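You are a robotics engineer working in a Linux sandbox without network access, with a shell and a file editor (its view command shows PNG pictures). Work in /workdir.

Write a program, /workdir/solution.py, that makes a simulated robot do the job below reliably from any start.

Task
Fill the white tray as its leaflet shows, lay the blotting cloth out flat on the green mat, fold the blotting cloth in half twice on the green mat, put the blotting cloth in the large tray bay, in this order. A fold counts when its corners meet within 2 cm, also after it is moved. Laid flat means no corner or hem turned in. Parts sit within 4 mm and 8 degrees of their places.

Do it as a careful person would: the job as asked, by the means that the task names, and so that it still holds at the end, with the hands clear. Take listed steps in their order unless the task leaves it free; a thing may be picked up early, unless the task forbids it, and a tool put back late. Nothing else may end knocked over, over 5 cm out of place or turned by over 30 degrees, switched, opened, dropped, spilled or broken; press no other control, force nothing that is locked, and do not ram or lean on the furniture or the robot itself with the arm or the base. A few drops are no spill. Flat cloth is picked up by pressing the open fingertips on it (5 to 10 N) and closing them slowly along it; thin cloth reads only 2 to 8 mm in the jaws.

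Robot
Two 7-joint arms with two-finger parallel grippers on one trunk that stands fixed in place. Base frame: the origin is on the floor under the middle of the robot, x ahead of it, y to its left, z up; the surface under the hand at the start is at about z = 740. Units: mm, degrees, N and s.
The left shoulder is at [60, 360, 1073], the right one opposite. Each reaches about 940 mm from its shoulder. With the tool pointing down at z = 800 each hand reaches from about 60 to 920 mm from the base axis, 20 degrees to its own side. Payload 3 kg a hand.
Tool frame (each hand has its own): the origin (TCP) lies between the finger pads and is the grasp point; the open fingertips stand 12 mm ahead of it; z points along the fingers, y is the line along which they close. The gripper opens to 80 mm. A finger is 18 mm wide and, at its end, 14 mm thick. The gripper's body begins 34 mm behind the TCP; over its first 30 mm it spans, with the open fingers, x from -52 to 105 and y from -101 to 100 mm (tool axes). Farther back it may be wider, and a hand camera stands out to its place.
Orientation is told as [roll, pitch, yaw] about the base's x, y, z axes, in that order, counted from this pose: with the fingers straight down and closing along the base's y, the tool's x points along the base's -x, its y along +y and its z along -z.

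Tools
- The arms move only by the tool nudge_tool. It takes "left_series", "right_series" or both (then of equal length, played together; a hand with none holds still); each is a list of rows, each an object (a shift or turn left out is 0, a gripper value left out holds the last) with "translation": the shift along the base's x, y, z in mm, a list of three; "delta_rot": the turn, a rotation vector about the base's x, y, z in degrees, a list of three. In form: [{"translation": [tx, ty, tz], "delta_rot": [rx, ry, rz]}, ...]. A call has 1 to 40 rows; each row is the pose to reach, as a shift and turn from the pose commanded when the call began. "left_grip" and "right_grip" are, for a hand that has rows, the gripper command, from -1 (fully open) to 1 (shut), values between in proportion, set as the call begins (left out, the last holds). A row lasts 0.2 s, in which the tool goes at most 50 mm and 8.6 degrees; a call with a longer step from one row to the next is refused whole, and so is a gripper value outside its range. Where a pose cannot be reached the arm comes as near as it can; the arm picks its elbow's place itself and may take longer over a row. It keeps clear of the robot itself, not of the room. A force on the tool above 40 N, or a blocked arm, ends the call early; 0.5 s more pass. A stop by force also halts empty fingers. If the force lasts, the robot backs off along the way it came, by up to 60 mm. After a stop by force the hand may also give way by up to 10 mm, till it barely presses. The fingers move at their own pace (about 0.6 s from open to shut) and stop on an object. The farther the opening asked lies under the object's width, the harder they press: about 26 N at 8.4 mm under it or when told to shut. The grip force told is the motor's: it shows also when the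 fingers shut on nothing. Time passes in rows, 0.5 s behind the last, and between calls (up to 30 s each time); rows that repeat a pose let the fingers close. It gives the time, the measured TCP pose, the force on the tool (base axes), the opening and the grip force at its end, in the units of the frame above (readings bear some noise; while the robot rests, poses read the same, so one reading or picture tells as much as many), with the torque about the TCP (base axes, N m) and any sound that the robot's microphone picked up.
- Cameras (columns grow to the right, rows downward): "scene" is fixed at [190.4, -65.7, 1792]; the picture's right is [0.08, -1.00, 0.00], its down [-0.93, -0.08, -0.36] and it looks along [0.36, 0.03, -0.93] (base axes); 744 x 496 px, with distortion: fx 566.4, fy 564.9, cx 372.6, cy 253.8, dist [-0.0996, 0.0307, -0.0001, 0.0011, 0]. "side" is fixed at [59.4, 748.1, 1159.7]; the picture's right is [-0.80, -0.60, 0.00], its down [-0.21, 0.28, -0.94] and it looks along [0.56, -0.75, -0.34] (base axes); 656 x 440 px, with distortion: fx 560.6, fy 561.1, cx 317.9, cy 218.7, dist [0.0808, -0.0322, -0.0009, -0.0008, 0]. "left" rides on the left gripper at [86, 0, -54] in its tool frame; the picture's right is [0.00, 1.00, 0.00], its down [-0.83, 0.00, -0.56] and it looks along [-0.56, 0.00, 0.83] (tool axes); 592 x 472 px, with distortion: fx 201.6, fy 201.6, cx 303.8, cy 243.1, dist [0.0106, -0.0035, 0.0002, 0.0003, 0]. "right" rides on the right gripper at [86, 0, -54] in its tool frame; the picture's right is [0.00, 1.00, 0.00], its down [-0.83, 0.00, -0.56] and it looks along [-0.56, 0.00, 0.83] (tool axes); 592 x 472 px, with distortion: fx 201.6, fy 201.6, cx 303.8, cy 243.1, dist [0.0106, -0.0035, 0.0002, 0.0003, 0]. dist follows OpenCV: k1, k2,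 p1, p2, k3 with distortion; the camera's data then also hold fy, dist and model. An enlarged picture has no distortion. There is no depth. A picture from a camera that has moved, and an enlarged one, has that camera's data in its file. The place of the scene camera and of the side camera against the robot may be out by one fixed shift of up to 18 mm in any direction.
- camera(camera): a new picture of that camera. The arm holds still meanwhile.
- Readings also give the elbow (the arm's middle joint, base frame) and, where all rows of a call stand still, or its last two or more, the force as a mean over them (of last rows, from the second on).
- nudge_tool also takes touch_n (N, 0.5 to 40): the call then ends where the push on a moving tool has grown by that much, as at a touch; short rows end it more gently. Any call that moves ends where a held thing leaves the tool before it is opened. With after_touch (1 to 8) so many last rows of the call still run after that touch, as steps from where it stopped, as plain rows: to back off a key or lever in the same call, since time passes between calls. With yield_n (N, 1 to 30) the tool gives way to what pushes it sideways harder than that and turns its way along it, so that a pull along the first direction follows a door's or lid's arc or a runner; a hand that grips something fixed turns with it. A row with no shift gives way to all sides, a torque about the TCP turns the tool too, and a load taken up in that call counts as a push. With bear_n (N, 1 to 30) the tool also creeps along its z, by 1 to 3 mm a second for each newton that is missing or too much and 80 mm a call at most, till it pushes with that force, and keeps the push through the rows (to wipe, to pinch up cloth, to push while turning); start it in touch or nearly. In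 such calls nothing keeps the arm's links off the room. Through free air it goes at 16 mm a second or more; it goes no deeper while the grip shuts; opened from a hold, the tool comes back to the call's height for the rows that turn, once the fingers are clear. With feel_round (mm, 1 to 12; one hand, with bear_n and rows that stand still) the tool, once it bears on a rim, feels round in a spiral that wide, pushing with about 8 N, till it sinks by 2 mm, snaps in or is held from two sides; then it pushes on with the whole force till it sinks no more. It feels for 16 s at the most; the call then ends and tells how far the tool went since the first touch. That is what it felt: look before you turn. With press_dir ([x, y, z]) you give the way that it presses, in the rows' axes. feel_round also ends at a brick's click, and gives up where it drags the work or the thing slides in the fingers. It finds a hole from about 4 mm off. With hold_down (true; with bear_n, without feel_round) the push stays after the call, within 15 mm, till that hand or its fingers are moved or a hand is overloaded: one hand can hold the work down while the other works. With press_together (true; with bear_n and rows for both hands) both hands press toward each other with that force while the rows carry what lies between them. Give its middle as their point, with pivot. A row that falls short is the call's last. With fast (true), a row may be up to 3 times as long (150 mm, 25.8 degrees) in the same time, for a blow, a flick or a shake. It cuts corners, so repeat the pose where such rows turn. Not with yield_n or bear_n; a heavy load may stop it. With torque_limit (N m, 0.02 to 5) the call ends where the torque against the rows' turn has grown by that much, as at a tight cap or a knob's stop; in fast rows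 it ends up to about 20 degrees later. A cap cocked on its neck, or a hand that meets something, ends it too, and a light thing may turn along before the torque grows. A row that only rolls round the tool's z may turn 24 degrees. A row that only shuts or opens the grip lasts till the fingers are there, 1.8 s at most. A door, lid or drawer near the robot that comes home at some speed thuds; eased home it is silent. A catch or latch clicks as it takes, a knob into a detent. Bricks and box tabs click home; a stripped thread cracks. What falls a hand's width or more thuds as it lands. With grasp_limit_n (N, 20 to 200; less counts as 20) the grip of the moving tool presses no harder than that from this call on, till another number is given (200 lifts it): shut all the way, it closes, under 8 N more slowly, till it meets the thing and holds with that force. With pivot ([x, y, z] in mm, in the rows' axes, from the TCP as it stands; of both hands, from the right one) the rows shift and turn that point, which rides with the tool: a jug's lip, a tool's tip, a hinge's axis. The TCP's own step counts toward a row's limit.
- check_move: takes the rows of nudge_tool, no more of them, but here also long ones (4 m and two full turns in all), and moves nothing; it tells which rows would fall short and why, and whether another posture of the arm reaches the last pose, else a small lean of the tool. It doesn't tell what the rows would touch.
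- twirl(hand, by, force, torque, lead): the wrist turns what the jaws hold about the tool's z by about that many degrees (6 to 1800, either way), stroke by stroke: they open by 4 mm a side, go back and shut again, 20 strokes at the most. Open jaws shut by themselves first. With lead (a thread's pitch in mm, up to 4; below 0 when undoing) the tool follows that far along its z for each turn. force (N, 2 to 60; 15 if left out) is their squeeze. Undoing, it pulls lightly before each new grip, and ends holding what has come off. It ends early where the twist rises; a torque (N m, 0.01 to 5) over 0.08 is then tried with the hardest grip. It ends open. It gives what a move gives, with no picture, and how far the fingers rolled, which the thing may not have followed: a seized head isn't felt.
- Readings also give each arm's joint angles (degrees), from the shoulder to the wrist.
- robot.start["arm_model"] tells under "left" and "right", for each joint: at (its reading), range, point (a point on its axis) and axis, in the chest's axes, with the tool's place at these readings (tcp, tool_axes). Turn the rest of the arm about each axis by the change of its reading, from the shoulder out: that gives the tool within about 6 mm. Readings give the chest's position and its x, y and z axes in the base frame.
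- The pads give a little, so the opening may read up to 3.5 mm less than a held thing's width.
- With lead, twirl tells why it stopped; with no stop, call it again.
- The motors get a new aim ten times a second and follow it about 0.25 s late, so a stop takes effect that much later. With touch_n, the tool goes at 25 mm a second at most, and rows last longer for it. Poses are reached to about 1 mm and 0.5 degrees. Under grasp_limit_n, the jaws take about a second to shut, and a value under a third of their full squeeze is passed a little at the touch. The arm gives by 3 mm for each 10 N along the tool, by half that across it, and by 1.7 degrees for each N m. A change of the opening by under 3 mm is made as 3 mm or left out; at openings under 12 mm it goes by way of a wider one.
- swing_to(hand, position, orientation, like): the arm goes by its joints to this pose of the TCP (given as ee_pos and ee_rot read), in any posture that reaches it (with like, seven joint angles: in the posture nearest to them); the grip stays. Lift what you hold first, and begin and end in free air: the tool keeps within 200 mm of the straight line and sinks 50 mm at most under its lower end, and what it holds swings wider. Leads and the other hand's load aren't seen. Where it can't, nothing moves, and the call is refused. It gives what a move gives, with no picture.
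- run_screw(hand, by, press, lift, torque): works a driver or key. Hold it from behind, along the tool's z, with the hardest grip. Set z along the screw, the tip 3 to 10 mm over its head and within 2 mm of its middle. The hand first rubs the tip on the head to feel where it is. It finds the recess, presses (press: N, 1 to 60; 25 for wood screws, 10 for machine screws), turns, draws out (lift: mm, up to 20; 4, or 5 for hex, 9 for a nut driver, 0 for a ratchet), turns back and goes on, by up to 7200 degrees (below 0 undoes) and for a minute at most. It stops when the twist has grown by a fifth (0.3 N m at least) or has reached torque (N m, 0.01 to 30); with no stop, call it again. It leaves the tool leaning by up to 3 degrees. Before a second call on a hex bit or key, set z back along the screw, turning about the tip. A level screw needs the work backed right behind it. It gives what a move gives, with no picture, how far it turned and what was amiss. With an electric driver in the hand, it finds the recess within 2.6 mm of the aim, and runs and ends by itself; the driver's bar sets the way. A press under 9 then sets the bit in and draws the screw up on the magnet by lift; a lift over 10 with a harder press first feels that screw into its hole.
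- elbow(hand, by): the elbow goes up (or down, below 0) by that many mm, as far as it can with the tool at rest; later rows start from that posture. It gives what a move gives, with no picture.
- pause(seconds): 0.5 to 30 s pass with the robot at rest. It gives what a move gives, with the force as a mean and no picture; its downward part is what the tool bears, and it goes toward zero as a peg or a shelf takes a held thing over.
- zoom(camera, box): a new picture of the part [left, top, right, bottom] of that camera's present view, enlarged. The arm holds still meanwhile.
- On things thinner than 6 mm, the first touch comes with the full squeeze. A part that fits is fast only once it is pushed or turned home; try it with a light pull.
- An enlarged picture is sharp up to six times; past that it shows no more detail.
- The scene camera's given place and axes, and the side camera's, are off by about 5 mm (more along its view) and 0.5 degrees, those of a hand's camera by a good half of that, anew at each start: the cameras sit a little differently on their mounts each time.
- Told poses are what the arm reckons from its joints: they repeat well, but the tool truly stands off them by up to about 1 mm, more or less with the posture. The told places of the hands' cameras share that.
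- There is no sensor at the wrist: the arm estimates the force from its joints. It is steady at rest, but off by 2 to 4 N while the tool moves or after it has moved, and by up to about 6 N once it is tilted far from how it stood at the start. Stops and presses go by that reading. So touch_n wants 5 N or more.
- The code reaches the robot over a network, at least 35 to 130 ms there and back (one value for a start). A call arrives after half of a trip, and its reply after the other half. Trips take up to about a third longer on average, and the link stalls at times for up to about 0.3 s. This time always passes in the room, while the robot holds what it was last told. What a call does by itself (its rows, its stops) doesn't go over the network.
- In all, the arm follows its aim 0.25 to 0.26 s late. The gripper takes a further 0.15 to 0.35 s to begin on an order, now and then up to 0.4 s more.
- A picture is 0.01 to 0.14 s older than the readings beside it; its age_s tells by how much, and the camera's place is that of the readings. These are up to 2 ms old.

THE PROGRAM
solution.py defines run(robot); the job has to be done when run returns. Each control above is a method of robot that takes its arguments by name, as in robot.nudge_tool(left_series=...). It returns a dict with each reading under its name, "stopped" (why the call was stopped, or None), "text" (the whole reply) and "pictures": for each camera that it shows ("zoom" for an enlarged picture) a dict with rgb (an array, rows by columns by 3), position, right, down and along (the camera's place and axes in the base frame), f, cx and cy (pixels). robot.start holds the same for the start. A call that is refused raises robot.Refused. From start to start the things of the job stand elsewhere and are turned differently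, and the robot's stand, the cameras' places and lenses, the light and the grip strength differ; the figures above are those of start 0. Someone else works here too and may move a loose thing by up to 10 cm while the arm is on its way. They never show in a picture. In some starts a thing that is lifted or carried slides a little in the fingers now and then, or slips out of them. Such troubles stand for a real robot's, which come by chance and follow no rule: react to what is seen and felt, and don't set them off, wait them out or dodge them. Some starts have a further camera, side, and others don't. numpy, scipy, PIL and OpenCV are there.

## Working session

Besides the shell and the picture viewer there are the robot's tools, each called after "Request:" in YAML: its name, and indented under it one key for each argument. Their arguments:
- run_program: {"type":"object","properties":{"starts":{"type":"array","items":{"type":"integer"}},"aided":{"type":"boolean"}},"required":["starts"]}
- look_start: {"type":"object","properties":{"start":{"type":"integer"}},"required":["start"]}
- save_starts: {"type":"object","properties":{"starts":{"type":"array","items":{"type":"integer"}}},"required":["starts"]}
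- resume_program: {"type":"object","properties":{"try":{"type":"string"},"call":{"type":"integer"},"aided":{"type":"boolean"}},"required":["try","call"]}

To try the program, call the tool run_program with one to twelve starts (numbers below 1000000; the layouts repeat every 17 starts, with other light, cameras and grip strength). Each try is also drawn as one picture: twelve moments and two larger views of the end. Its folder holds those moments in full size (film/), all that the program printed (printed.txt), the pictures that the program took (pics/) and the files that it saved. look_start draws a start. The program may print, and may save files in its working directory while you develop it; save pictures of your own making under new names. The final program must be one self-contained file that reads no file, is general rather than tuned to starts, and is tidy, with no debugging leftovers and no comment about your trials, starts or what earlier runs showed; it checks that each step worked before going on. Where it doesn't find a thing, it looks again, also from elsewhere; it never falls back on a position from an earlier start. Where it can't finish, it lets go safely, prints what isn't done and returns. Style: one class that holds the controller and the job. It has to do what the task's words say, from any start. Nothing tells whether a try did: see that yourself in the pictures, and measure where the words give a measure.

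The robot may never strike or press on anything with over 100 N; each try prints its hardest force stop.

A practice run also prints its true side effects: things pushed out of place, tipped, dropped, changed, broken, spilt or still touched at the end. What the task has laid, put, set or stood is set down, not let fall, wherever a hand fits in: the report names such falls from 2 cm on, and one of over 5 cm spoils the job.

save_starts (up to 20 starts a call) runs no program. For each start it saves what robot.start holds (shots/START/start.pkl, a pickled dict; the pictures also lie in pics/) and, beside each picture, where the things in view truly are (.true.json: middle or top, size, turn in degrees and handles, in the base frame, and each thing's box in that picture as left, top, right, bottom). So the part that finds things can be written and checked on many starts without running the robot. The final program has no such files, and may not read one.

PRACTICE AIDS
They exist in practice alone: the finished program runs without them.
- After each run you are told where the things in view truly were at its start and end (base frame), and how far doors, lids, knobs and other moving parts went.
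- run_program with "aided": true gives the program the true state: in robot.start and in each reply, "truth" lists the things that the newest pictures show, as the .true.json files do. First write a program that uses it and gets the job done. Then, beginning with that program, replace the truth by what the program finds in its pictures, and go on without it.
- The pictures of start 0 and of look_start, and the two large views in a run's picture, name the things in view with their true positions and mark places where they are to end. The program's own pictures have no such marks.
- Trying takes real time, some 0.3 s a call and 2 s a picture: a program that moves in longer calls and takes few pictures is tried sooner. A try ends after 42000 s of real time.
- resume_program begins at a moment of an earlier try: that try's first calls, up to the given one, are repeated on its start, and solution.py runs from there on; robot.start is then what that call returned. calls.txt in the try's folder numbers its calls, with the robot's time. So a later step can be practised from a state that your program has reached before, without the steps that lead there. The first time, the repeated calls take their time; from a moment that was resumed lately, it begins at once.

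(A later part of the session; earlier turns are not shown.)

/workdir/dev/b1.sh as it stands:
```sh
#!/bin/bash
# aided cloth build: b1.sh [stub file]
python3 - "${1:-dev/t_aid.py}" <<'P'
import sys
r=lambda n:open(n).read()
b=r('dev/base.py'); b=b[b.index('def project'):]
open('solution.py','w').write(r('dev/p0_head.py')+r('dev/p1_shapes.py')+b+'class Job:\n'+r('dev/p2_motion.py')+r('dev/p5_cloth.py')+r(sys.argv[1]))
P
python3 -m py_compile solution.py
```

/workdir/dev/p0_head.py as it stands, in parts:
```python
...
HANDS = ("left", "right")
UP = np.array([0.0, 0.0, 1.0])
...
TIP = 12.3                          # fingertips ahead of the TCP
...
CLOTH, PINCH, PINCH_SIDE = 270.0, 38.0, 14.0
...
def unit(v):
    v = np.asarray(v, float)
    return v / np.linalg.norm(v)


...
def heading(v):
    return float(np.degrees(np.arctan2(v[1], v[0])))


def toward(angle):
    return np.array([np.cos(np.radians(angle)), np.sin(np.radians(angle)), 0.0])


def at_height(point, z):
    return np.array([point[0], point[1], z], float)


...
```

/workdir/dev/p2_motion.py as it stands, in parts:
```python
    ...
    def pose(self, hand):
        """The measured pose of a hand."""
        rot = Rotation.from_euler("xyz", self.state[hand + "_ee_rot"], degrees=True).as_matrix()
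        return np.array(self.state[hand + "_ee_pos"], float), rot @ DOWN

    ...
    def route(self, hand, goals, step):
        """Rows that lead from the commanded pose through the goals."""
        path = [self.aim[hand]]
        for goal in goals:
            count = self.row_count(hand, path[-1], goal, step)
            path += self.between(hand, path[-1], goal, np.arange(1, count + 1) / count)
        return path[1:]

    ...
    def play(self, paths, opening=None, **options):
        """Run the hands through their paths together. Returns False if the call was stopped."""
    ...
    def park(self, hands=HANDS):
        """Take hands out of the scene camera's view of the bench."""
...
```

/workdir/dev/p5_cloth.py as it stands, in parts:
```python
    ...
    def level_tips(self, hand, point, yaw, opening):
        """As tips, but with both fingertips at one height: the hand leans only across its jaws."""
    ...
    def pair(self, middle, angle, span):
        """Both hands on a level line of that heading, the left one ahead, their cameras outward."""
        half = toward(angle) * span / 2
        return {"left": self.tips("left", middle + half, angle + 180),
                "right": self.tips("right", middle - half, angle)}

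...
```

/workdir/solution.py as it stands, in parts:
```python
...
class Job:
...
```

Request:
run_program:
  starts: [0,1,3,4,6,7,9,10,12,13,15,16]
  aided: true

```text
start 0: the program ran to its end; ended at 42 s after 18 calls; force stops 0; side effects: bu cloth is still touched; picture: runs/031_start0/film.png
truly, at the start (base frame, mm): build-up tray middle [523.0, 42.0, 752.0], turned 110.0 degrees; welled mixing plate middle [729.0, 245.0, 747.0], turned 1.0 degrees; rinsing cup middle [709.0, 353.0, 765.0], turned -118.0 degrees; build-up brush middle [740.0, 14.0, 763.0], turned -89.0 degrees; blotting cloth middle [522.0, 296.0, 742.0], its own corners [[376.0, 333.0, 741.0], [398.0, 206.0, 741.0], [655.0, 198.0, 741.0], [606.0, 227.0, 752.0]], 59% lying open; green mat top [555.0, -255.0, 740.0], turned -90.0 degrees; large tray bay top [472.0, 24.0, 744.0], turned 110.0 degrees; premolar section middle [800.0, -103.0, 762.0], turned -90.0 degrees; premolar die middle [800.0, -144.0, 760.0], turned -90.0 degrees; wooden brush rest middle [739.0, 27.0, 752.0], turned -89.0 degrees; incisor section middle [801.0, -186.0, 763.0], turned -90.0 degrees; molar die middle [800.0, -228.0, 760.0], turned -90.0 degrees; double molar section middle [845.0, -102.0, 762.0], turned -90.0 degrees; canine die middle [845.0, -144.0, 760.0], turned -90.0 degrees; single molar section middle [845.0, -186.0, 762.0], turned -90.0 degrees
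truly, at the end (base frame, mm): build-up tray middle [522.0, 35.0, 752.0], turned 111.0 degrees; welled mixing plate middle [729.0, 245.0, 747.0], turned 1.0 degrees; rinsing cup middle [709.0, 353.0, 765.0], turned -118.0 degrees; build-up brush middle [740.0, 14.0, 763.0], turned -89.0 degrees; blotting cloth middle [535.0, 294.0, 808.0], its own corners [[403.0, 253.0, 754.0], [421.0, 217.0, 867.0], [651.0, 359.0, 886.0], [564.0, 365.0, 741.0]], 22% lying open; green mat top [555.0, -255.0, 740.0], turned -90.0 degrees; large tray bay top [472.0, 16.0, 744.0], turned 111.0 degrees; build-up tray leaflet middle [917.0, 183.0, 873.0], turned -95.0 degrees; wooden brush rest middle [739.0, 27.0, 752.0], turned -89.0 degrees
1 46 56 40
the arms could not follow the cloth's way [2.3, 2.3] [[638.0, 352.0, 912.0], [431.0, 229.0, 892.0]] None ['right hand out of reach, approached as far as the arm can: row 10 (row 10: the arm would meet the other arm; short by 21.0 mm and 6.0 degrees)']

start 1: the program ran to its end; ended at 44 s after 18 calls; force stops 0; side effects: bu cloth is still touched; picture: runs/031_start1/film.png
truly, at the start (base frame, mm): build-up tray middle [572.0, -49.0, 752.0], turned -157.0 degrees; welled mixing plate middle [748.0, 207.0, 747.0], turned -87.0 degrees; rinsing cup middle [746.0, 304.0, 765.0], turned 85.0 degrees; build-up brush middle [816.0, 158.0, 744.0], turned 83.0 degrees; blotting cloth middle [567.0, 256.0, 742.0], its own corners [[418.0, 282.0, 741.0], [450.0, 156.0, 741.0], [707.0, 168.0, 741.0], [656.0, 193.0, 752.0]], 60% lying open; green mat top [605.0, -305.0, 740.0], turned -90.0 degrees; large tray bay top [593.0, -99.0, 744.0], turned -157.0 degrees; premolar section middle [850.0, -153.0,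 762.0], turned -90.0 degrees; premolar die middle [850.0, -194.0, 760.0], turned -90.0 degrees; incisor section middle [851.0, -236.0, 763.0], turned -90.0 degrees; molar die middle [850.0, -278.0, 760.0], turned -90.0 degrees; double molar section middle [895.0, -152.0, 762.0], turned -90.0 degrees; canine die middle [895.0, -194.0, 760.0], turned -90.0 degrees; single molar section middle [895.0, -236.0, 762.0], turned -90.0 degrees; wooden brush rest middle [781.0, 74.0, 752.0], turned -101.0 degrees; die rack middle [895.0, -215.0, 753.0], turned -90.0 degrees
truly, at the end (base frame, mm): build-up tray middle [573.0, -29.0, 752.0], turned -172.0 degrees; welled mixing plate middle [748.0, 207.0, 747.0], turned -87.0 degrees; rinsing cup middle [746.0, 304.0, 765.0], turned 85.0 degrees; build-up brush middle [816.0, 158.0, 744.0], turned 83.0 degrees; blotting cloth middle [580.0, 242.0, 780.0], its own corners [[441.0, 197.0, 748.0], [462.0, 169.0, 821.0], [714.0, 270.0, 840.0], [611.0, 310.0, 741.0]], 30% lying open; green mat top [605.0, -305.0, 740.0], turned -90.0 degrees; large tray bay top [581.0, -82.0, 744.0], turned -172.0 degrees; wooden brush rest middle [781.0, 74.0, 752.0], turned -101.0 degrees; build-up tray leaflet middle [950.0, 124.0, 873.0], turned -90.0 degrees
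1 42 56 40
the arms could not follow the cloth's way [2.0, 2.2] [[700.0, 265.0, 866.0], [474.0, 180.0, 846.0]] None ['right hand out of reach, approached as far as the arm can: row 8 (row 8: the arm would meet the other arm; short by 21.0 mm and 5.0 degrees)']

start 3: the program ran to its end; ended at 108 s after 46 calls; force stops 0; side effects: none; picture: runs/031_start3/film.png
truly, at the start (base frame, mm): build-up tray middle [418.0, -139.0, 752.0], turned 174.0 degrees; welled mixing plate middle [666.0, 179.0, 747.0], turned 90.0 degrees; rinsing cup middle [685.0, 291.0, 765.0], turned 95.0 degrees; build-up brush middle [669.0, 133.0, 759.0], turned 117.0 degrees; blotting cloth middle [404.0, 193.0, 743.0], its own corners [[260.0, 232.0, 741.0], [279.0, 105.0, 741.0], [535.0, 93.0, 741.0], [487.0, 123.0, 752.0]], 59% lying open; green mat top [455.0, -355.0, 740.0], turned -90.0 degrees; large tray bay top [413.0, -193.0, 744.0], turned 174.0 degrees; wooden brush rest middle [645.0, -23.0, 752.0], turned -90.0 degrees; premolar section middle [700.0, -203.0, 762.0], turned -90.0 degrees; premolar die middle [700.0, -244.0, 760.0], turned -90.0 degrees; incisor section middle [701.0, -286.0, 763.0], turned -90.0 degrees; molar die middle [700.0, -328.0, 760.0], turned -90.0 degrees; double molar section middle [745.0, -202.0, 762.0], turned -90.0 degrees; canine die middle [745.0, -244.0, 760.0], turned -90.0 degrees; single molar section middle [745.0, -286.0, 762.0], turned -90.0 degrees; build-up tray leaflet middle [865.0, 75.0, 873.0], turned -96.0 degrees
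truly, at the end (base frame, mm): build-up tray middle [419.0, -98.0, 752.0], turned 179.0 degrees; welled mixing plate middle [666.0, 179.0, 747.0], turned 90.0 degrees; rinsing cup middle [685.0, 291.0, 765.0], turned 95.0 degrees; build-up brush middle [669.0, 133.0, 759.0], turned 117.0 degrees; blotting cloth middle [343.0, -418.0, 743.0], its own corners [[385.0, -553.0, 741.0], [422.0, -557.0, 741.0], [428.0, -281.0, 741.0], [360.0, -283.0, 741.0]], 57% lying open; green mat top [455.0, -355.0, 740.0], turned -90.0 degrees; large tray bay top [418.0, -152.0, 744.0], turned 179.0 degrees; ball nut middle [535.0, -593.0, 752.0], turned -90.0 degrees; joint cover middle [602.0, -593.0, 747.0], turned -90.0 degrees; molar die middle [700.0, -328.0, 760.0], turned -90.0 degrees; incisor section middle [701.0, -286.0, 763.0], turned -90.0 degrees; ball nut middle [535.0, -727.0, 752.0], turned -90.0 degrees; upper articulator frame middle [597.0, -660.0, 745.0], turned -90.0 degrees; premolar die middle [700.0, -244.0, 760.0], turned -90.0 degrees; premolar section middle [700.0, -203.0, 762.0], turned -90.0 degrees; numbered cast base middle [740.0, -460.0, 757.0], turned -90.0 degrees
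2 46 48 20
wanted [409.0, -414.0]
flat (0.87, [241, 266, 230, 266], 767.0, [392.0, -415.0])
fold1 ([-37.0, 4.0, 0.0], [-68.0, -2.0, 0.0])
w 0.0
the cloth left the fingers [23.9, 0.0] [[259.0, -293.0, 827.0], [322.0, -389.0, 759.0]] None ['right hand out of reach, approached as far as the arm can: row 1 (row 1: the arm would meet the other arm; short by 0.0 mm and 6.0 degrees)']

start 4: the program ran to its end; ended at 28 s after 10 calls; force stops 0; side effects: bu cloth is still touched; picture: runs/031_start4/film.png
truly, at the start (base frame, mm): build-up tray middle [592.0, 47.0, 752.0], turned -88.0 degrees; welled mixing plate middle [740.0, 251.0, 747.0], turned -92.0 degrees; rinsing cup middle [810.0, 332.0, 765.0], turned -3.0 degrees; build-up brush middle [838.0, 33.0, 763.0], turned -80.0 degrees; blotting cloth middle [566.0, 302.0, 742.0], its own corners [[417.0, 328.0, 741.0], [449.0, 201.0, 741.0], [706.0, 215.0, 741.0], [655.0, 240.0, 752.0]], 59% lying open; green mat top [605.0, -255.0, 740.0], turned -90.0 degrees; large tray bay top [646.0, 49.0, 744.0], turned -88.0 degrees; incisor section middle [851.0, -186.0, 763.0], turned -90.0 degrees; molar die middle [850.0, -228.0, 760.0], turned -90.0 degrees; premolar die middle [850.0, -144.0, 760.0], turned -90.0 degrees; premolar section middle [850.0, -103.0, 762.0], turned -90.0 degrees; single molar section middle [895.0, -186.0, 762.0], turned -90.0 degrees; canine section middle [895.0, -228.0, 763.0], turned -90.0 degrees; canine die middle [895.0, -144.0, 760.0], turned -90.0 degrees; die rack middle [895.0, -165.0, 753.0], turned -90.0 degrees; double molar section middle [895.0, -102.0, 762.0], turned -90.0 degrees
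truly, at the end (base frame, mm): build-up tray middle [592.0, 47.0, 752.0], turned -88.0 degrees; welled mixing plate middle [740.0, 251.0, 747.0], turned -92.0 degrees; rinsing cup middle [810.0, 332.0, 765.0], turned -3.0 degrees; build-up brush middle [838.0, 33.0, 763.0], turned -80.0 degrees; blotting cloth middle [577.0, 284.0, 784.0], its own corners [[436.0, 241.0, 764.0], [463.0, 214.0, 837.0], [714.0, 314.0, 840.0], [609.0, 364.0, 741.0]], 28% lying open; green mat top [605.0, -255.0, 740.0], turned -90.0 degrees; large tray bay top [646.0, 49.0, 744.0], turned -88.0 degrees; build-up tray leaflet middle [983.0, 172.0, 873.0], turned -89.0 degrees; wooden brush rest middle [836.0, 45.0, 752.0], turned -80.0 degrees
2 42 56 20
the arms could not follow the cloth's way [2.3, 2.3] [[699.0, 312.0, 866.0], [476.0, 226.0, 862.0]] None ['right hand out of reach, approached as far as the arm can: row 8 (row 8: the arm would meet the other arm; short by 4.0 mm and 1.0 degrees)']

start 6: the program ran to its end; ended at 30 s after 10 calls; force stops 0; side effects: bu cloth is still touched; picture: runs/031_start6/film.png
truly, at the start (base frame, mm): build-up tray middle [590.0, 57.0, 752.0], turned -89.0 degrees; welled mixing plate middle [766.0, 308.0, 747.0], turned 26.0 degrees; rinsing cup middle [797.0, 404.0, 765.0], turned 142.0 degrees; build-up brush middle [841.0, 77.0, 744.0], turned 104.0 degrees; blotting cloth middle [576.0, 355.0, 743.0], its own corners [[433.0, 399.0, 741.0], [448.0, 271.0, 741.0], [704.0, 251.0, 741.0], [657.0, 282.0, 752.0]], 60% lying open; green mat top [605.0, -205.0, 740.0], turned -90.0 degrees; large tray bay top [644.0, 58.0, 744.0], turned -89.0 degrees; incisor section middle [851.0, -136.0, 763.0],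 turned -90.0 degrees; molar die middle [850.0, -178.0, 760.0], turned -90.0 degrees; premolar die middle [850.0, -94.0, 760.0], turned -90.0 degrees; premolar section middle [850.0, -52.0, 762.0], turned -90.0 degrees; single molar section middle [895.0, -136.0, 762.0], turned -90.0 degrees; canine section middle [895.0, -178.0, 763.0], turned -90.0 degrees; canine die middle [895.0, -94.0, 760.0], turned -90.0 degrees; die rack middle [895.0, -115.0, 753.0], turned -90.0 degrees; double molar section middle [895.0, -52.0, 762.0], turned -90.0 degrees
truly, at the end (base frame, mm): build-up tray middle [590.0, 57.0, 752.0], turned -89.0 degrees; welled mixing plate middle [766.0, 308.0, 747.0], turned 26.0 degrees; rinsing cup middle [797.0, 404.0, 765.0], turned 142.0 degrees; build-up brush middle [841.0, 77.0, 744.0], turned 104.0 degrees; blotting cloth middle [587.0, 345.0, 798.0], its own corners [[445.0, 332.0, 755.0], [469.0, 283.0, 860.0], [718.0, 384.0, 863.0], [622.0, 416.0, 741.0]], 23% lying open; green mat top [605.0, -205.0, 740.0], turned -90.0 degrees; large tray bay top [644.0, 58.0, 744.0], turned -89.0 degrees; build-up tray leaflet middle [959.0, 230.0, 873.0], turned -90.0 degrees; wooden brush rest middle [797.0, 80.0, 752.0], turned -76.0 degrees
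1 42 48 40
the arms could not follow the cloth's way [2.2, 2.2] [[703.0, 382.0, 889.0], [480.0, 294.0, 885.0]] None ['right hand out of reach, approached as far as the arm can: row 9 (row 9: the arm would meet the other arm; short by 4.0 mm and 1.0 degrees)']

start 7: the program ran to its end; ended at 44 s after 18 calls; force stops 0; side effects: bu cloth is still touched; picture: runs/031_start7/film.png
truly, at the start (base frame, mm): build-up tray middle [591.0, -134.0, 752.0], turned -156.0 degrees; welled mixing plate middle [820.0, 153.0, 747.0], turned 34.0 degrees; rinsing cup middle [709.0, 309.0, 765.0], turned 28.0 degrees; build-up brush middle [838.0, -40.0, 763.0], turned -116.0 degrees; blotting cloth middle [555.0, 192.0, 743.0], its own corners [[409.0, 230.0, 741.0], [431.0, 101.0, 741.0], [688.0, 95.0, 741.0], [638.0, 123.0, 753.0]], 59% lying open; green mat top [605.0, -355.0, 740.0], turned -90.0 degrees; large tray bay top [614.0, -183.0, 744.0], turned -156.0 degrees; premolar die middle [850.0, -244.0, 760.0], turned -90.0 degrees; premolar section middle [850.0, -203.0, 762.0], turned -90.0 degrees; incisor section middle [851.0, -286.0, 763.0], turned -90.0 degrees; molar die middle [850.0, -328.0, 760.0], turned -90.0 degrees; canine die middle [895.0, -244.0, 760.0], turned -90.0 degrees; double molar section middle [895.0, -202.0, 762.0], turned -90.0 degrees; single molar section middle [895.0, -286.0, 762.0], turned -90.0 degrees; die rack middle [895.0, -265.0, 753.0], turned -90.0 degrees; canine section middle [895.0, -328.0, 763.0], turned -90.0 degrees
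truly, at the end (base frame, mm): build-up tray middle [591.0, -96.0, 752.0], turned -176.0 degrees; welled mixing plate middle [820.0, 153.0, 747.0], turned 34.0 degrees; rinsing cup middle [709.0, 309.0, 765.0], turned 28.0 degrees; build-up brush middle [838.0, -40.0, 763.0], turned -116.0 degrees; blotting cloth middle [564.0, 177.0, 770.0], its own corners [[416.0, 169.0, 741.0], [441.0, 115.0, 801.0], [703.0, 177.0, 817.0], [610.0, 222.0, 750.0]], 36% lying open; green mat top [605.0, -355.0, 740.0], turned -90.0 degrees; large tray bay top [595.0, -150.0, 744.0], turned -176.0 degrees; wooden brush rest middle [844.0, -29.0, 752.0], turned -116.0 degrees; build-up tray leaflet middle [1010.0, 70.0, 873.0], turned -87.0 degrees; premolar section middle [850.0, -203.0, 762.0], turned -90.0 degrees; double molar section middle [895.0, -202.0, 762.0], turned -90.0 degrees
1 46 48 20
the arms could not follow the cloth's way [2.2, 2.2] [[689.0, 176.0, 844.0], [455.0, 125.0, 826.0]] None ['right hand out of reach, approached as far as the arm can: row 7 (row 7: the arm would meet the other arm; short by 18.0 mm and 4.0 degrees)']

start 9: the program ran to its end; ended at 44 s after 18 calls; force stops 0; side effects: bu cloth is still touched; picture: runs/031_start9/film.png
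truly, at the start (base frame, mm): build-up tray middle [577.0, -73.0, 752.0], turned -14.0 degrees; welled mixing plate middle [812.0, 237.0, 747.0], turned -107.0 degrees; rinsing cup middle [778.0, 344.0, 765.0], turned -141.0 degrees; build-up brush middle [847.0, 148.0, 744.0], turned 91.0 degrees; blotting cloth middle [562.0, 254.0, 742.0], its own corners [[421.0, 309.0, 741.0], [428.0, 179.0, 741.0], [682.0, 142.0, 741.0], [638.0, 176.0, 752.0]], 59% lying open; green mat top [605.0, -305.0, 740.0], turned -90.0 degrees; large tray bay top [591.0, -20.0, 744.0], turned -14.0 degrees; premolar section middle [850.0, -153.0, 762.0], turned -90.0 degrees; premolar die middle [850.0, -194.0, 760.0], turned -90.0 degrees; incisor section middle [851.0, -236.0, 763.0], turned -90.0 degrees; molar die middle [850.0, -278.0, 760.0], turned -90.0 degrees; wooden brush rest middle [795.0, 27.0, 752.0], turned -90.0 degrees; double molar section middle [895.0, -152.0, 762.0], turned -90.0 degrees; canine die middle [895.0, -194.0, 760.0], turned -90.0 degrees; single molar section middle [895.0, -236.0, 762.0], turned -90.0 degrees; die rack middle [895.0, -215.0, 753.0], turned -90.0 degrees
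truly, at the end (base frame, mm): build-up tray middle [577.0, -38.0, 752.0], turned -4.0 degrees; welled mixing plate middle [812.0, 237.0, 747.0], turned -107.0 degrees; rinsing cup middle [778.0, 344.0, 765.0], turned -141.0 degrees; build-up brush middle [847.0, 148.0, 744.0], turned 91.0 degrees; blotting cloth middle [571.0, 252.0, 794.0], its own corners [[434.0, 213.0, 763.0], [448.0, 191.0, 844.0], [701.0, 282.0, 875.0], [601.0, 309.0, 741.0]], 26% lying open; green mat top [605.0, -305.0, 740.0], turned -90.0 degrees; large tray bay top [580.0, 16.0, 744.0], turned -4.0 degrees; wooden brush rest middle [795.0, 27.0, 752.0], turned -90.0 degrees; build-up tray leaflet middle [988.0, 137.0, 873.0], turned -94.0 degrees
2 52 56 20
the arms could not follow the cloth's way [1.9, 2.1] [[687.0, 278.0, 889.0], [461.0, 201.0, 869.0]] None ['right hand out of reach, approached as far as the arm can: row 9 (row 9: the arm would meet the other arm; short by 20.0 mm and 6.0 degrees)']

start 10: the program ran to its end; ended at 26 s after 10 calls; force stops 0; side effects: bu cloth is still touched; picture: runs/031_start10/film.png
truly, at the start (base frame, mm): build-up tray middle [529.0, -44.0, 752.0], turned 89.0 degrees; welled mixing plate middle [750.0, 101.0, 747.0], turned -105.0 degrees; rinsing cup middle [703.0, 217.0, 765.0], turned 73.0 degrees; build-up brush middle [779.0, 215.0, 744.0], turned 101.0 degrees; blotting cloth middle [522.0, 196.0, 742.0], its own corners [[376.0, 233.0, 741.0], [398.0, 106.0, 741.0], [655.0, 98.0, 741.0], [606.0, 127.0, 752.0]], 59% lying open; green mat top [555.0, -355.0, 740.0], turned -90.0 degrees; large tray bay top [475.0, -43.0, 744.0], turned 89.0 degrees; premolar section middle [800.0, -203.0, 762.0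], turned -90.0 degrees; premolar die middle [800.0, -244.0, 760.0], turned -90.0 degrees; wooden brush rest middle [745.0, -23.0, 752.0], turned -90.0 degrees; incisor section middle [801.0, -286.0, 763.0], turned -90.0 degrees; molar die middle [800.0, -328.0, 760.0], turned -90.0 degrees
truly, at the end (base frame, mm): build-up tray middle [529.0, -44.0, 752.0], turned 89.0 degrees; welled mixing plate middle [750.0, 101.0, 747.0], turned -105.0 degrees; rinsing cup middle [703.0, 217.0, 765.0], turned 73.0 degrees; build-up brush middle [779.0, 215.0, 744.0], turned 101.0 degrees; blotting cloth middle [525.0, 183.0, 781.0], its own corners [[379.0, 151.0, 755.0], [412.0, 119.0, 824.0], [668.0, 205.0, 853.0], [600.0, 195.0, 844.0]], 34% lying open; green mat top [555.0, -355.0, 740.0], turned -90.0 degrees; large tray bay top [475.0, -43.0, 744.0], turned 89.0 degrees; wooden brush rest middle [745.0, -23.0, 752.0], turned -90.0 degrees; build-up tray leaflet middle [916.0, 66.0, 873.0], turned -90.0 degrees; premolar section middle [800.0, -203.0, 762.0], turned -90.0 degrees
2 52 48 20
the arms could not follow the cloth's way [1.8, 2.2] [[654.0, 200.0, 867.0], [424.0, 129.0, 848.0]] None ['right hand out of reach, approached as far as the arm can: row 8 (row 8: the arm would meet the other arm; short by 18.0 mm and 4.0 degrees)']

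start 12: the program ran to its end; ended at 45 s after 18 calls; force stops 0; side effects: bu cloth is still touched; picture: runs/031_start12/film.png
truly, at the start (base frame, mm): build-up tray middle [508.0, 62.0, 752.0], turned 163.0 degrees; welled mixing plate middle [711.0, 270.0, 747.0], turned 176.0 degrees; rinsing cup middle [763.0, 403.0, 765.0], turned -57.0 degrees; build-up brush middle [771.0, 117.0, 763.0], turned -108.0 degrees; blotting cloth middle [500.0, 361.0, 743.0], its own corners [[359.0, 408.0, 741.0], [371.0, 277.0, 741.0], [625.0, 253.0, 741.0], [578.0, 286.0, 752.0]], 60% lying open; green mat top [555.0, -205.0, 740.0], turned -90.0 degrees; large tray bay top [492.0, 10.0, 744.0], turned 163.0 degrees; incisor section middle [801.0, -136.0, 763.0], turned -90.0 degrees; premolar die middle [800.0, -94.0, 760.0], turned -90.0 degrees; molar die middle [800.0, -178.0, 760.0], turned -90.0 degrees; premolar section middle [800.0, -53.0, 762.0], turned -90.0 degrees; single molar section middle [845.0, -136.0, 762.0], turned -90.0 degrees; canine die middle [845.0, -94.0, 760.0], turned -90.0 degrees; canine section middle [845.0, -178.0, 763.0], turned -90.0 degrees; double molar section middle [845.0, -52.0, 762.0], turned -90.0 degrees; die rack middle [845.0, -115.0, 753.0], turned -90.0 degrees
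truly, at the end (base frame, mm): build-up tray middle [506.0, 75.0, 752.0], turned 168.0 degrees; welled mixing plate middle [711.0, 270.0, 747.0], turned 176.0 degrees; rinsing cup middle [763.0, 403.0, 765.0], turned -57.0 degrees; build-up brush middle [771.0, 117.0, 763.0], turned -108.0 degrees; blotting cloth middle [507.0, 378.0, 827.0], its own corners [[382.0, 383.0, 743.0], [402.0, 286.0, 902.0], [615.0, 448.0, 922.0], [572.0, 492.0, 737.0]], 26% lying open; green mat top [555.0, -205.0, 740.0], turned -90.0 degrees; large tray bay top [495.0, 22.0, 744.0], turned 168.0 degrees; wooden brush rest middle [775.0, 129.0, 752.0], turned -108.0 degrees; build-up tray leaflet middle [957.0, 237.0, 873.0], turned -92.0 degrees
0 46 56 40
the arms could not follow the cloth's way [2.5, 2.2] [[603.0, 440.0, 935.0], [410.0, 299.0, 927.0]] None ['right hand out of reach, approached as far as the arm can: row 12 (row 12: the arm would meet the other arm; short by 9.0 mm and 3.0 degrees)']

start 13: the program crashed; ended at 102 s after 43 calls; force stops 0; side effects: none; picture: runs/031_start13/film.png
truly, at the start (base frame, mm): build-up tray middle [472.0, 48.0, 752.0], turned 28.0 degrees; welled mixing plate middle [705.0, 303.0, 747.0], turned -78.0 degrees; rinsing cup middle [669.0, 415.0, 765.0], turned -75.0 degrees; build-up brush middle [733.0, 176.0, 744.0], turned 84.0 degrees; blotting cloth middle [481.0, 355.0, 742.0], its own corners [[337.0, 399.0, 741.0], [354.0, 270.0, 741.0], [610.0, 251.0, 741.0], [562.0, 282.0, 752.0]], 60% lying open; green mat top [505.0, -205.0, 740.0], turned -90.0 degrees; large tray bay top [447.0, 95.0, 744.0], turned 28.0 degrees; wooden brush rest middle [695.0, 127.0, 752.0], turned -90.0 degrees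; build-up tray leaflet middle [870.0, 233.0, 873.0], turned -91.0 degrees
truly, at the end (base frame, mm): build-up tray middle [472.0, 67.0, 752.0], turned 8.0 degrees; welled mixing plate middle [705.0, 303.0, 747.0], turned -78.0 degrees; rinsing cup middle [669.0, 415.0, 765.0], turned -75.0 degrees; build-up brush middle [733.0, 176.0, 744.0], turned 84.0 degrees; blotting cloth middle [396.0, -269.0, 743.0], its own corners [[469.0, -386.0, 741.0], [475.0, -410.0, 741.0], [464.0, -130.0, 741.0], [396.0, -126.0, 742.0]], 54% lying open; green mat top [505.0, -205.0, 740.0], turned -90.0 degrees; large tray bay top [464.0, 120.0, 744.0], turned 8.0 degrees; ball nut middle [585.0, -443.0, 752.0], turned -90.0 degrees; ball nut middle [585.0, -577.0, 752.0], turned -90.0 degrees; joint cover middle [652.0, -443.0, 747.0], turned -90.0 degrees; upper articulator frame middle [648.0, -510.0, 745.0], turned -90.0 degrees; joint cover middle [652.0, -577.0, 747.0], turned -90.0 degrees
2 46 56 40
wanted [459.0, -264.0]
flat (0.96, [262, 275, 258, 270], 751.0, [447.0, -273.0])
fold1 ([-6.0, 24.0, 0.0], [-68.0, 4.0, 1.0])
Traceback (most recent call last):
  File "solution.py", line 566, in run
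    def run(robot): Job(robot).run()
                    ~~~~~~~~~~~~~~^^
  File "solution.py", line 564, in run
    self.lay_out(); self.report('flat'); self.fold_across(); self.report('fold1'); self.fold_over(); self.report('fold2',130); self.put_away(); self.report('bay',130)
                                                                                   ~~~~~~~~~~~~~~^^
  File "solution.py", line 464, in fold_over
    self.move({hand: (spot + UP * (TIP - 5), tilted)}, 6)
    ~~~~~~~~~^^^^^^^^^^^^^^^^^^^^^^^^^^^^^^^^^^^^^^^^^^^^
  File "solution.py", line 290, in move
    return self.play(paths, **options)
           ~~~~~~~~~^^^^^^^^^^^^^^^^^^
  File "solution.py", line 278, in play
    self.state = self.robot.nudge_tool(**series, **options)
                 ~~~~~~~~~~~~~~~~~~~~~^^^^^^^^^^^^^^^^^^^^^
Refused: row 1 steps farther than a row can; nothing moved

start 15: the program ran to its end; ended at 40 s after 18 calls; force stops 0; side effects: bu cloth is still touched; picture: runs/031_start15/film.png
truly, at the start (base frame, mm): build-up tray middle [574.0, -115.0, 752.0], turned 2.0 degrees; welled mixing plate middle [762.0, 104.0, 753.0], turned 171.0 degrees; rinsing cup middle [727.0, 219.0, 765.0], turned -79.0 degrees; build-up brush middle [784.0, 53.0, 745.0], turned 76.0 degrees; blotting cloth middle [504.0, 161.0, 743.0], its own corners [[359.0, 203.0, 741.0], [377.0, 74.0, 741.0], [633.0, 59.0, 741.0], [585.0, 90.0, 753.0]], 60% lying open; green mat top [555.0, -405.0, 740.0], turned -90.0 degrees; large tray bay top [572.0, -61.0, 744.0], turned 2.0 degrees; premolar die middle [800.0, -294.0, 760.0], turned -90.0 degrees; incisor section middle [801.0, -336.0, 763.0], turned -90.0 degrees; premolar section middle [800.0, -252.0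, 762.0], turned -90.0 degrees; molar die middle [800.0, -378.0, 760.0], turned -90.0 degrees; single molar section middle [845.0, -336.0, 762.0], turned -90.0 degrees; canine die middle [845.0, -294.0, 760.0], turned -90.0 degrees; double molar section middle [845.0, -252.0, 762.0], turned -90.0 degrees; canine section middle [845.0, -378.0, 763.0], turned -90.0 degrees; wooden brush rest middle [739.0, -85.0, 752.0], turned -95.0 degrees
truly, at the end (base frame, mm): build-up tray middle [575.0, -120.0, 752.0], turned 2.0 degrees; welled mixing plate middle [762.0, 104.0, 753.0], turned 171.0 degrees; rinsing cup middle [727.0, 219.0, 765.0], turned -79.0 degrees; build-up brush middle [784.0, 53.0, 745.0], turned 76.0 degrees; blotting cloth middle [514.0, 151.0, 780.0], its own corners [[372.0, 120.0, 748.0], [391.0, 87.0, 821.0], [651.0, 163.0, 841.0], [551.0, 216.0, 741.0]], 31% lying open; green mat top [555.0, -405.0, 740.0], turned -90.0 degrees; large tray bay top [573.0, -66.0, 744.0], turned 2.0 degrees; wooden brush rest middle [739.0, -85.0, 752.0], turned -95.0 degrees; build-up tray leaflet middle [928.0, 29.0, 873.0], turned -88.0 degrees
1 46 56 40
the arms could not follow the cloth's way [2.3, 2.3] [[636.0, 163.0, 866.0], [404.0, 97.0, 846.0]] None ['right hand out of reach, approached as far as the arm can: row 8 (row 8: the arm would meet the other arm; short by 21.0 mm and 5.0 degrees)']

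start 16: the program ran to its end; ended at 28 s after 10 calls; force stops 0; side effects: bu cloth is still touched; picture: runs/031_start16/film.png
truly, at the start (base frame, mm): build-up tray middle [527.0, 12.0, 752.0], turned 91.0 degrees; welled mixing plate middle [750.0, 255.0, 747.0], turned 7.0 degrees; rinsing cup middle [780.0, 422.0, 765.0], turned 87.0 degrees; build-up brush middle [783.0, 64.0, 744.0], turned 66.0 degrees; blotting cloth middle [536.0, 361.0, 742.0], its own corners [[390.0, 400.0, 741.0], [411.0, 271.0, 741.0], [668.0, 263.0, 741.0], [619.0, 292.0, 752.0]], 60% lying open; green mat top [555.0, -205.0, 740.0], turned -90.0 degrees; large tray bay top [473.0, 11.0, 744.0], turned 91.0 degrees; premolar section middle [800.0, -52.0, 762.0], turned -90.0 degrees; premolar die middle [800.0, -94.0, 760.0], turned -90.0 degrees; incisor section middle [801.0, -136.0, 763.0], turned -90.0 degrees; molar die middle [800.0, -178.0, 760.0], turned -90.0 degrees; double molar section middle [845.0, -52.0, 762.0], turned -90.0 degrees; canine die middle [845.0, -94.0, 760.0], turned -90.0 degrees; single molar section middle [845.0, -136.0, 762.0], turned -90.0 degrees; wooden brush rest middle [764.0, 129.0, 752.0], turned -97.0 degrees; die rack middle [845.0, -115.0, 753.0], turned -90.0 degrees
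truly, at the end (base frame, mm): build-up tray middle [527.0, 12.0, 752.0], turned 91.0 degrees; welled mixing plate middle [750.0, 255.0, 747.0], turned 7.0 degrees; rinsing cup middle [780.0, 422.0, 765.0], turned 87.0 degrees; build-up brush middle [783.0, 64.0, 744.0], turned 66.0 degrees; blotting cloth middle [547.0, 353.0, 811.0], its own corners [[406.0, 326.0, 741.0], [437.0, 281.0, 883.0], [667.0, 420.0, 885.0], [581.0, 437.0, 741.0]], 25% lying open; green mat top [555.0, -205.0, 740.0], turned -90.0 degrees; large tray bay top [473.0, 11.0, 744.0], turned 91.0 degrees; build-up tray leaflet middle [928.0, 222.0, 873.0], turned -88.0 degrees; wooden brush rest middle [764.0, 129.0, 752.0], turned -97.0 degrees
0 42 48 40
the arms could not follow the cloth's way [2.0, 2.0] [[651.0, 416.0, 912.0], [446.0, 294.0, 908.0]] None ['right hand out of reach, approached as far as the arm can: row 10 (row 10: the arm would meet the other arm; short by 4.0 mm and 1.0 degrees)']
```

View /workdir/runs/031_start10/film.png

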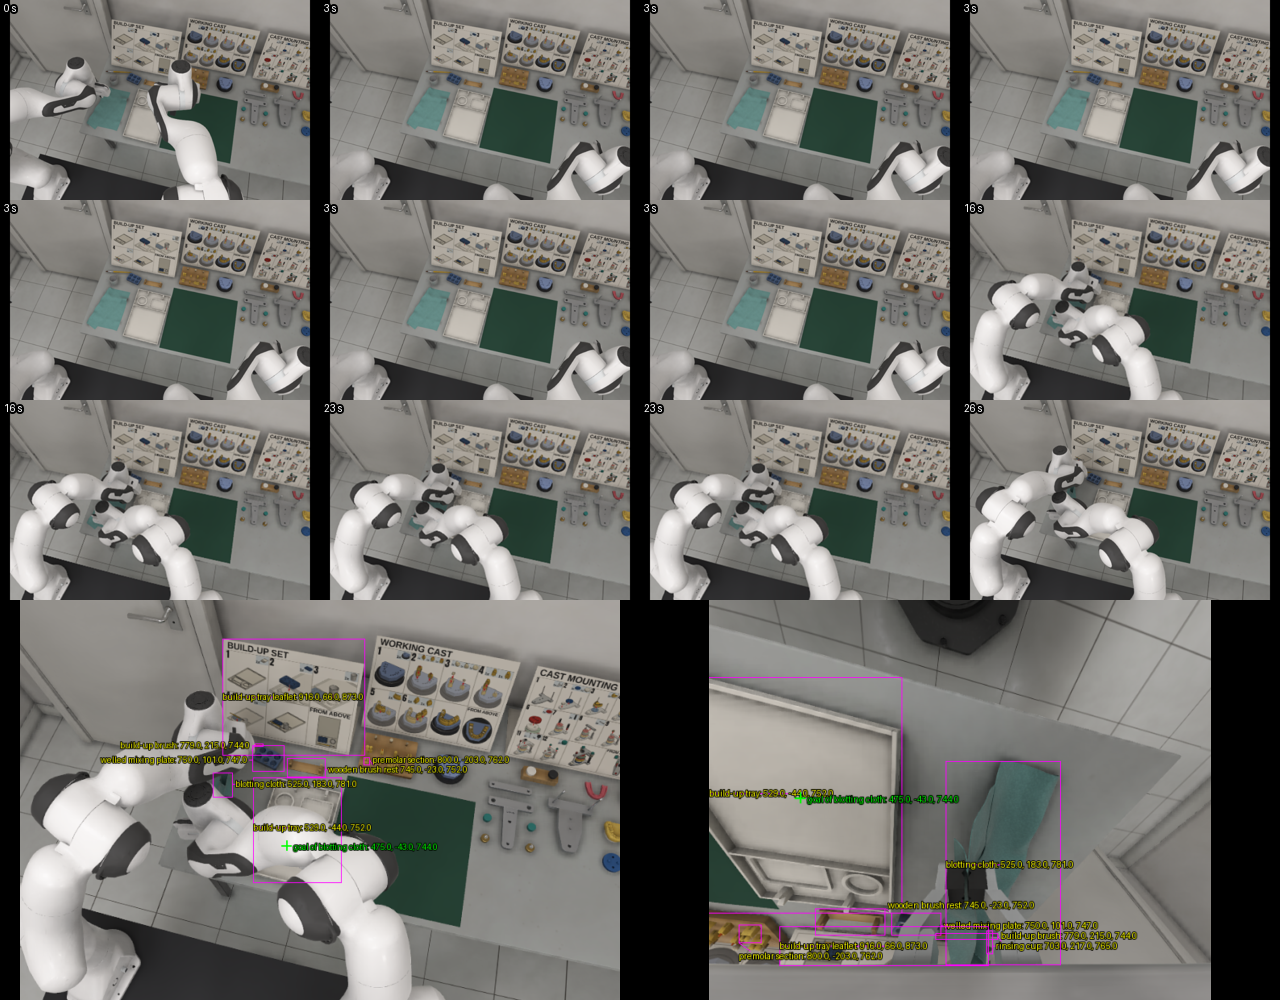

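View /workdir/runs/031_start13/film.png

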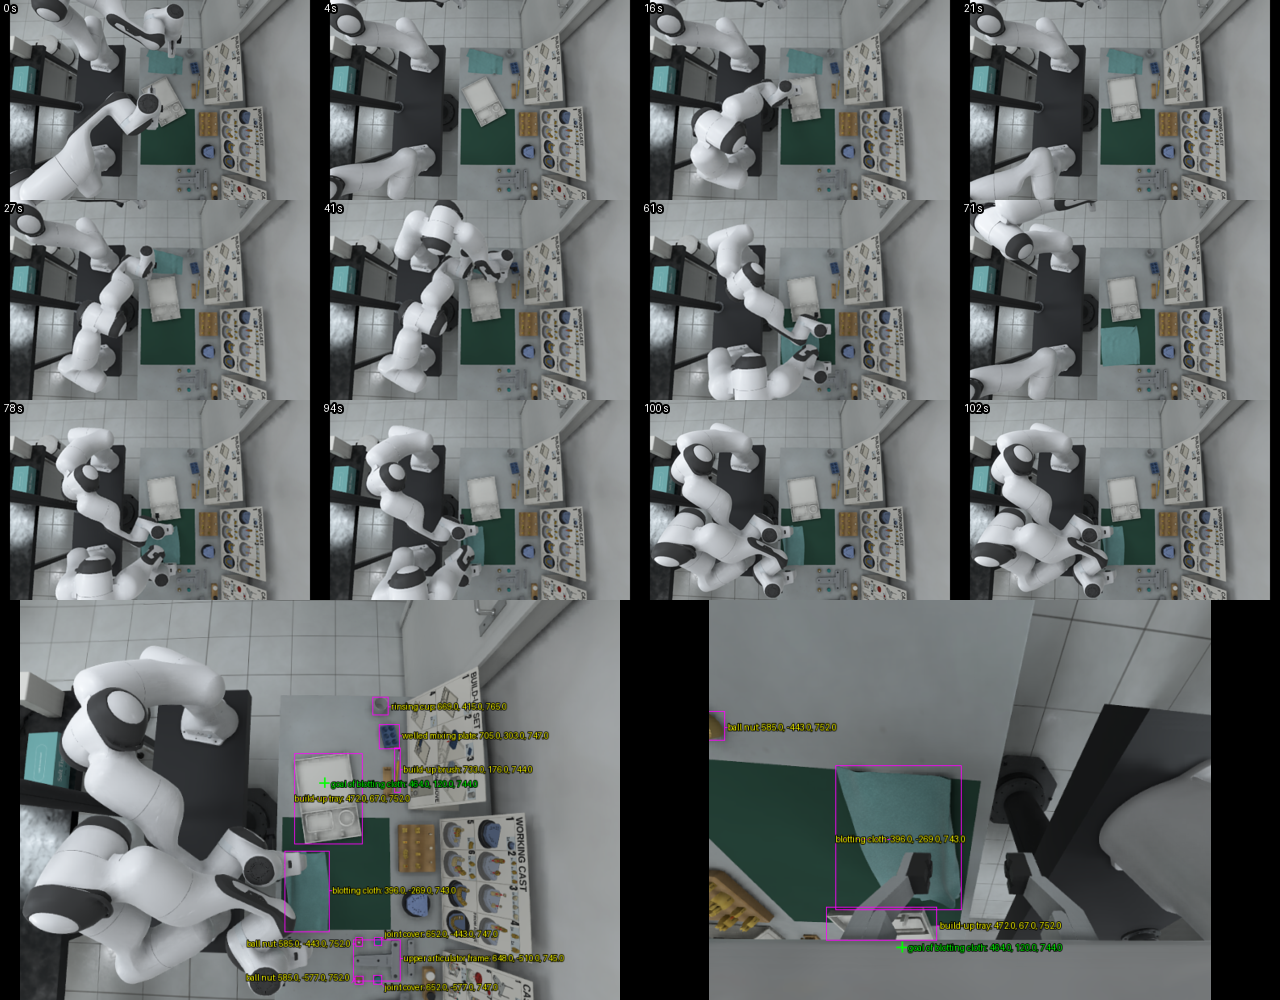

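View /workdir/runs/031_start3/film.png

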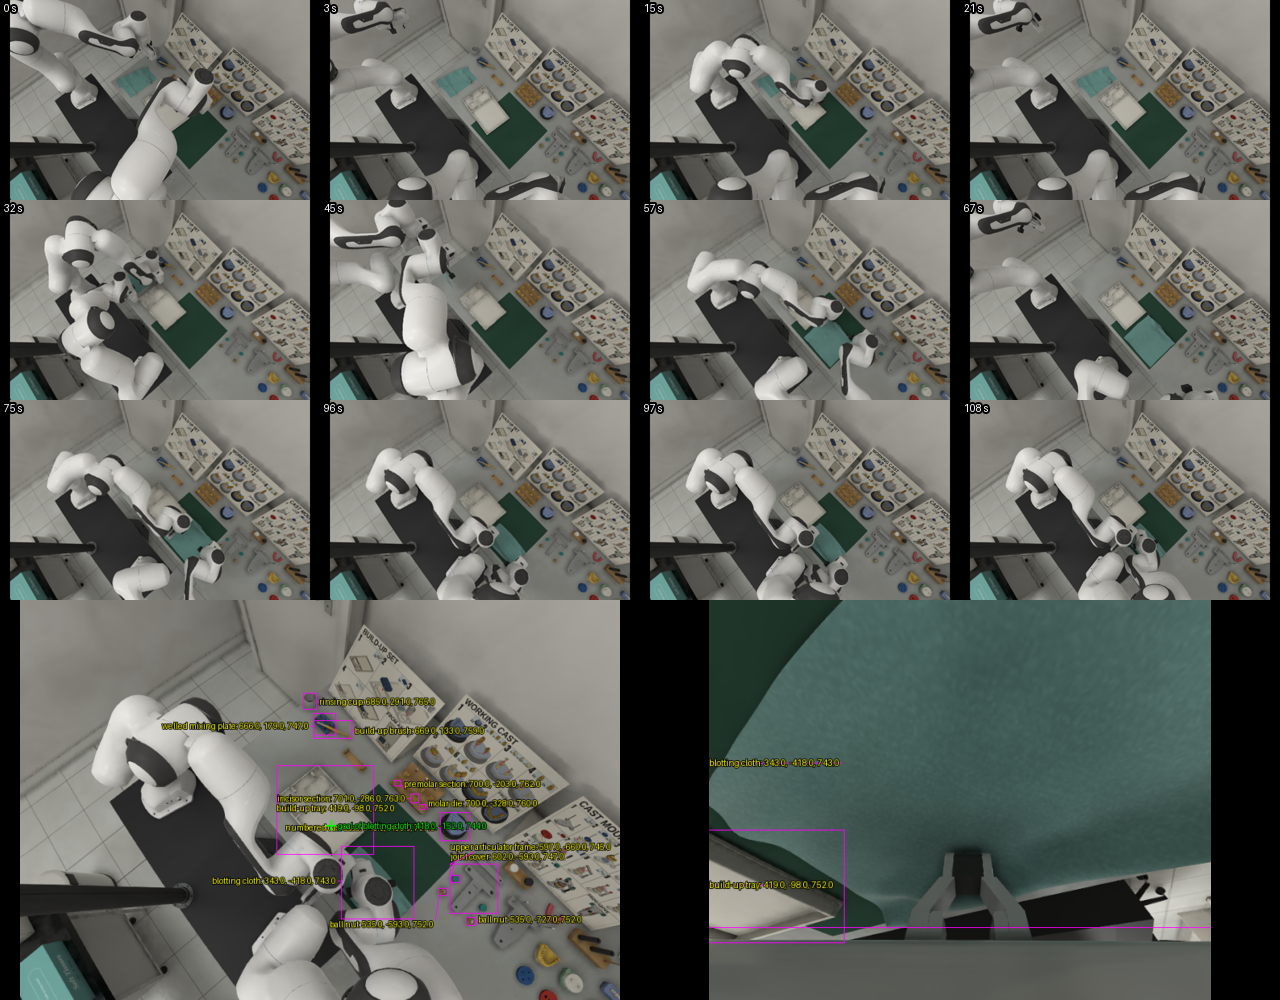

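```bash
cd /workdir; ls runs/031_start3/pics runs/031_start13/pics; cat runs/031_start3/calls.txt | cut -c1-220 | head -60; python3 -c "
import pickle;d=pickle.load(open('shots/0/start.pkl','rb'));import pprint;pprint.pprint(d['arm_model']['left'],width=200)"
```

```text
runs/031_start13/pics:
000_left.json
000_left.png
000_right.json
000_right.png
000_scene.json
000_scene.png
000_side.json
000_side.png
002_scene.json
002_scene.png
003_scene.json
003_scene.png
014_scene.json
014_scene.png
015_scene.json
015_scene.png
035_scene.json
035_scene.png
036_zoom.json
036_zoom.png
037_scene.json
037_scene.png
052_scene.json
052_scene.png
053_zoom.json
053_zoom.png
054_scene.json
054_scene.png

runs/031_start3/pics:
000_left.json
000_left.png
000_right.json
000_right.png
000_scene.json
000_scene.png
000_side.json
000_side.png
002_scene.json
002_scene.png
003_scene.json
003_scene.png
014_scene.json
014_scene.png
015_scene.json
015_scene.png
035_scene.json
035_scene.png
036_zoom.json
036_zoom.png
037_scene.json
037_scene.png
052_scene.json
052_scene.png
053_zoom.json
053_zoom.png
054_scene.json
054_scene.png
1 3.1 s nudge_tool
2 3.2 s camera
3 3.3 s camera
4 9.2 s nudge_tool
5 10.4 s nudge_tool
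6 11.6 s nudge_tool
7 14.0 s nudge_tool
8 15.2 s nudge_tool
9 16.1 s nudge_tool
10 20.7 s nudge_tool
11 20.8 s camera
12 20.9 s camera
13 26.1 s nudge_tool
14 32.3 s nudge_tool
15 33.7 s nudge_tool
16 39.4 s nudge_tool
17 40.2 s nudge_tool
18 45.4 s nudge_tool
19 51.8 s nudge_tool
20 57.3 s nudge_tool
21 58.3 s nudge_tool
22 60.1 s nudge_tool
23 61.6 s nudge_tool
24 66.6 s nudge_tool
25 66.7 s camera
26 67.0 s zoom
27 67.2 s camera
28 69.5 s nudge_tool
29 75.0 s nudge_tool
30 76.4 s nudge_tool
31 82.0 s nudge_tool
32 82.8 s nudge_tool
33 85.5 s nudge_tool
34 90.6 s nudge_tool
35 92.2 s nudge_tool
36 95.5 s nudge_tool
37 96.3 s nudge_tool
38 96.4 s camera
39 96.5 s zoom
40 96.7 s camera
41 98.0 s nudge_tool
42 102.9 s nudge_tool
43 105.1 s nudge_tool
44 106.4 s nudge_tool
45 107.2 s nudge_tool
46 108.1 s nudge_tool
{'at': [-1.61, -9.71, -0.84, 131.97, -0.17, 57.75, -2.38],
 'axis': [[0.0, 0.0, -1.0], [-0.0282, 0.9996, 0.0], [0.1687, 0.0048, -0.9857], [-0.0425, 0.9991, -0.0025], [-0.8449, -0.0346, 0.5338], [-0.0409, 0.9992, 0.0001], [0.0002, -0.0001, 1.0]],
 'point': [[60.0, 360.0, 0.0], [60.0, 360.0, 0.0], [6.7, 358.5, 311.5], [87.9, 362.0, 325.4], [456.4, 377.3, 190.2], [456.4, 377.3, 190.2], [544.3, 381.0, 83.2]],
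 'range': [[-164.0, 164.0], [-99.0, 99.0], [-164.0, 164.0], [6.0, 174.0], [-164.0, 164.0], [-33.0, 179.0], [-209.0, 119.0]],
 'slides': [False, False, False, False, False, False, False],
 'tcp': [544.3, 381.0, -16.8],
 'tool_axes': [[-1.0, 0.0006, 0.0002], [0.0006, 1.0, 0.0001], [-0.0002, 0.0001, -1.0]]}
```

```bash
cd /workdir && cat > dev/t_dry.py <<'E'

    def __init__(self, robot):
        self.robot, self.state = robot, robot.start
        self.aim = {h: self.pose(h) for h in HANDS}
        self.shoulder = {"left":np.array([60,360,1073.]),"right":np.array([60,-360,1073.])}
        self.log=[]
    def rec(self,tag):
        self.log.append(dict(tag=tag,short='would meet' in self.state['text'],**{h:(self.state[h+'_joint angles'],self.pose(h),self.aim[h]) for h in HANDS}))
    def slow(self,steps,tag,n=2):
        for i in range(0,len(steps),n):
            part=steps[i:i+n]
            self.play({h:[s[h] for s in part] for h in part[0]}); self.rec(tag)
            if self.log[-1]['short']: print(tag,i,'short'); return False
        return True
    def run(self):
        import pickle
        self.rec('start'); self.park(); self.rec('park')
        Z=UP*40
        near,far=np.array([398,106,740.])+Z,np.array([655,98,740.])+Z
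        along = unit(far - near)
        angle, inward = heading(along), np.cross(UP, along)
        spots = {"right": near + along * PINCH_SIDE, "left": far - along * PINCH_SIDE}
        for hand, yaw in (("right", angle), ("left", angle + 180)):
            p = self.level_tips(hand, spots[hand] + inward * (PINCH / 2 + 5), yaw, PINCH)
            path=self.route(hand,[(at_height(p[0],930),p[1]),p],48)
            self.slow([{hand:q} for q in path],'go'+hand,3)
        pivot=self.aim['right'][0]-UP*TIP
        self.slow([self.pair(pivot+toward(angle)*115+UP*z,angle,230) for z in range(10,200,15)],'up',1)
        self.slow([self.pair(pivot+toward(angle)*115,angle,230)],'down')
        self.slow([self.pair(pivot+toward(a)*115,a,230) for a in range(5,91,5)],'turn')
        self.slow([self.pair(pivot+toward(90)*115+UP*z,90,230) for z in range(20,281,20)],'lift',3)
        m=pivot+toward(90)*115+UP*280
        self.slow([self.pair(m+(np.array([380,-400,m[2]])-m)*k,90,230) for k in np.arange(1,25)/24],'across',3)
        self.slow([self.pair(np.array([380+240*k,-400,m[2]-280*k]),90,230) for k in np.arange(1,13)/12],'lay',3)
        self.slow([self.pair(np.array([620-340*k,-400,m[2]-280]),90,230) for k in np.arange(1,18)/17],'back',2)
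        self.slow([self.pair(np.array([520,-400,m[2]-280]),90,230)],'fwd',2)
        self.slow([self.pair(np.array([520,-400,m[2]-280]),90,s) for s in range(220,100,-10)],'close',1)
        self.slow([self.pair(np.array([520,-400,m[2]-280]),90,230)],'fwd',2)
        self.park(); self.rec('park')
        for h,like in (('left',[-45,-30,0,140,0,70,-45]),('right',[45,-30,0,140,0,70,45])):
            try:
                self.state=self.robot.swing_to(hand=h,position=self.state[h+'_ee_pos'],orientation=self.state[h+'_ee_rot'],like=like); self.rec('swing'); print(self.state['time_s'])
            except self.robot.Refused as e: print(e)
        pickle.dump(self.log,open('log.pkl','wb'))
def run(robot): Job(robot).run()
E
bash dev/b1.sh dev/t_dry.py
```

```text
(no output)
```

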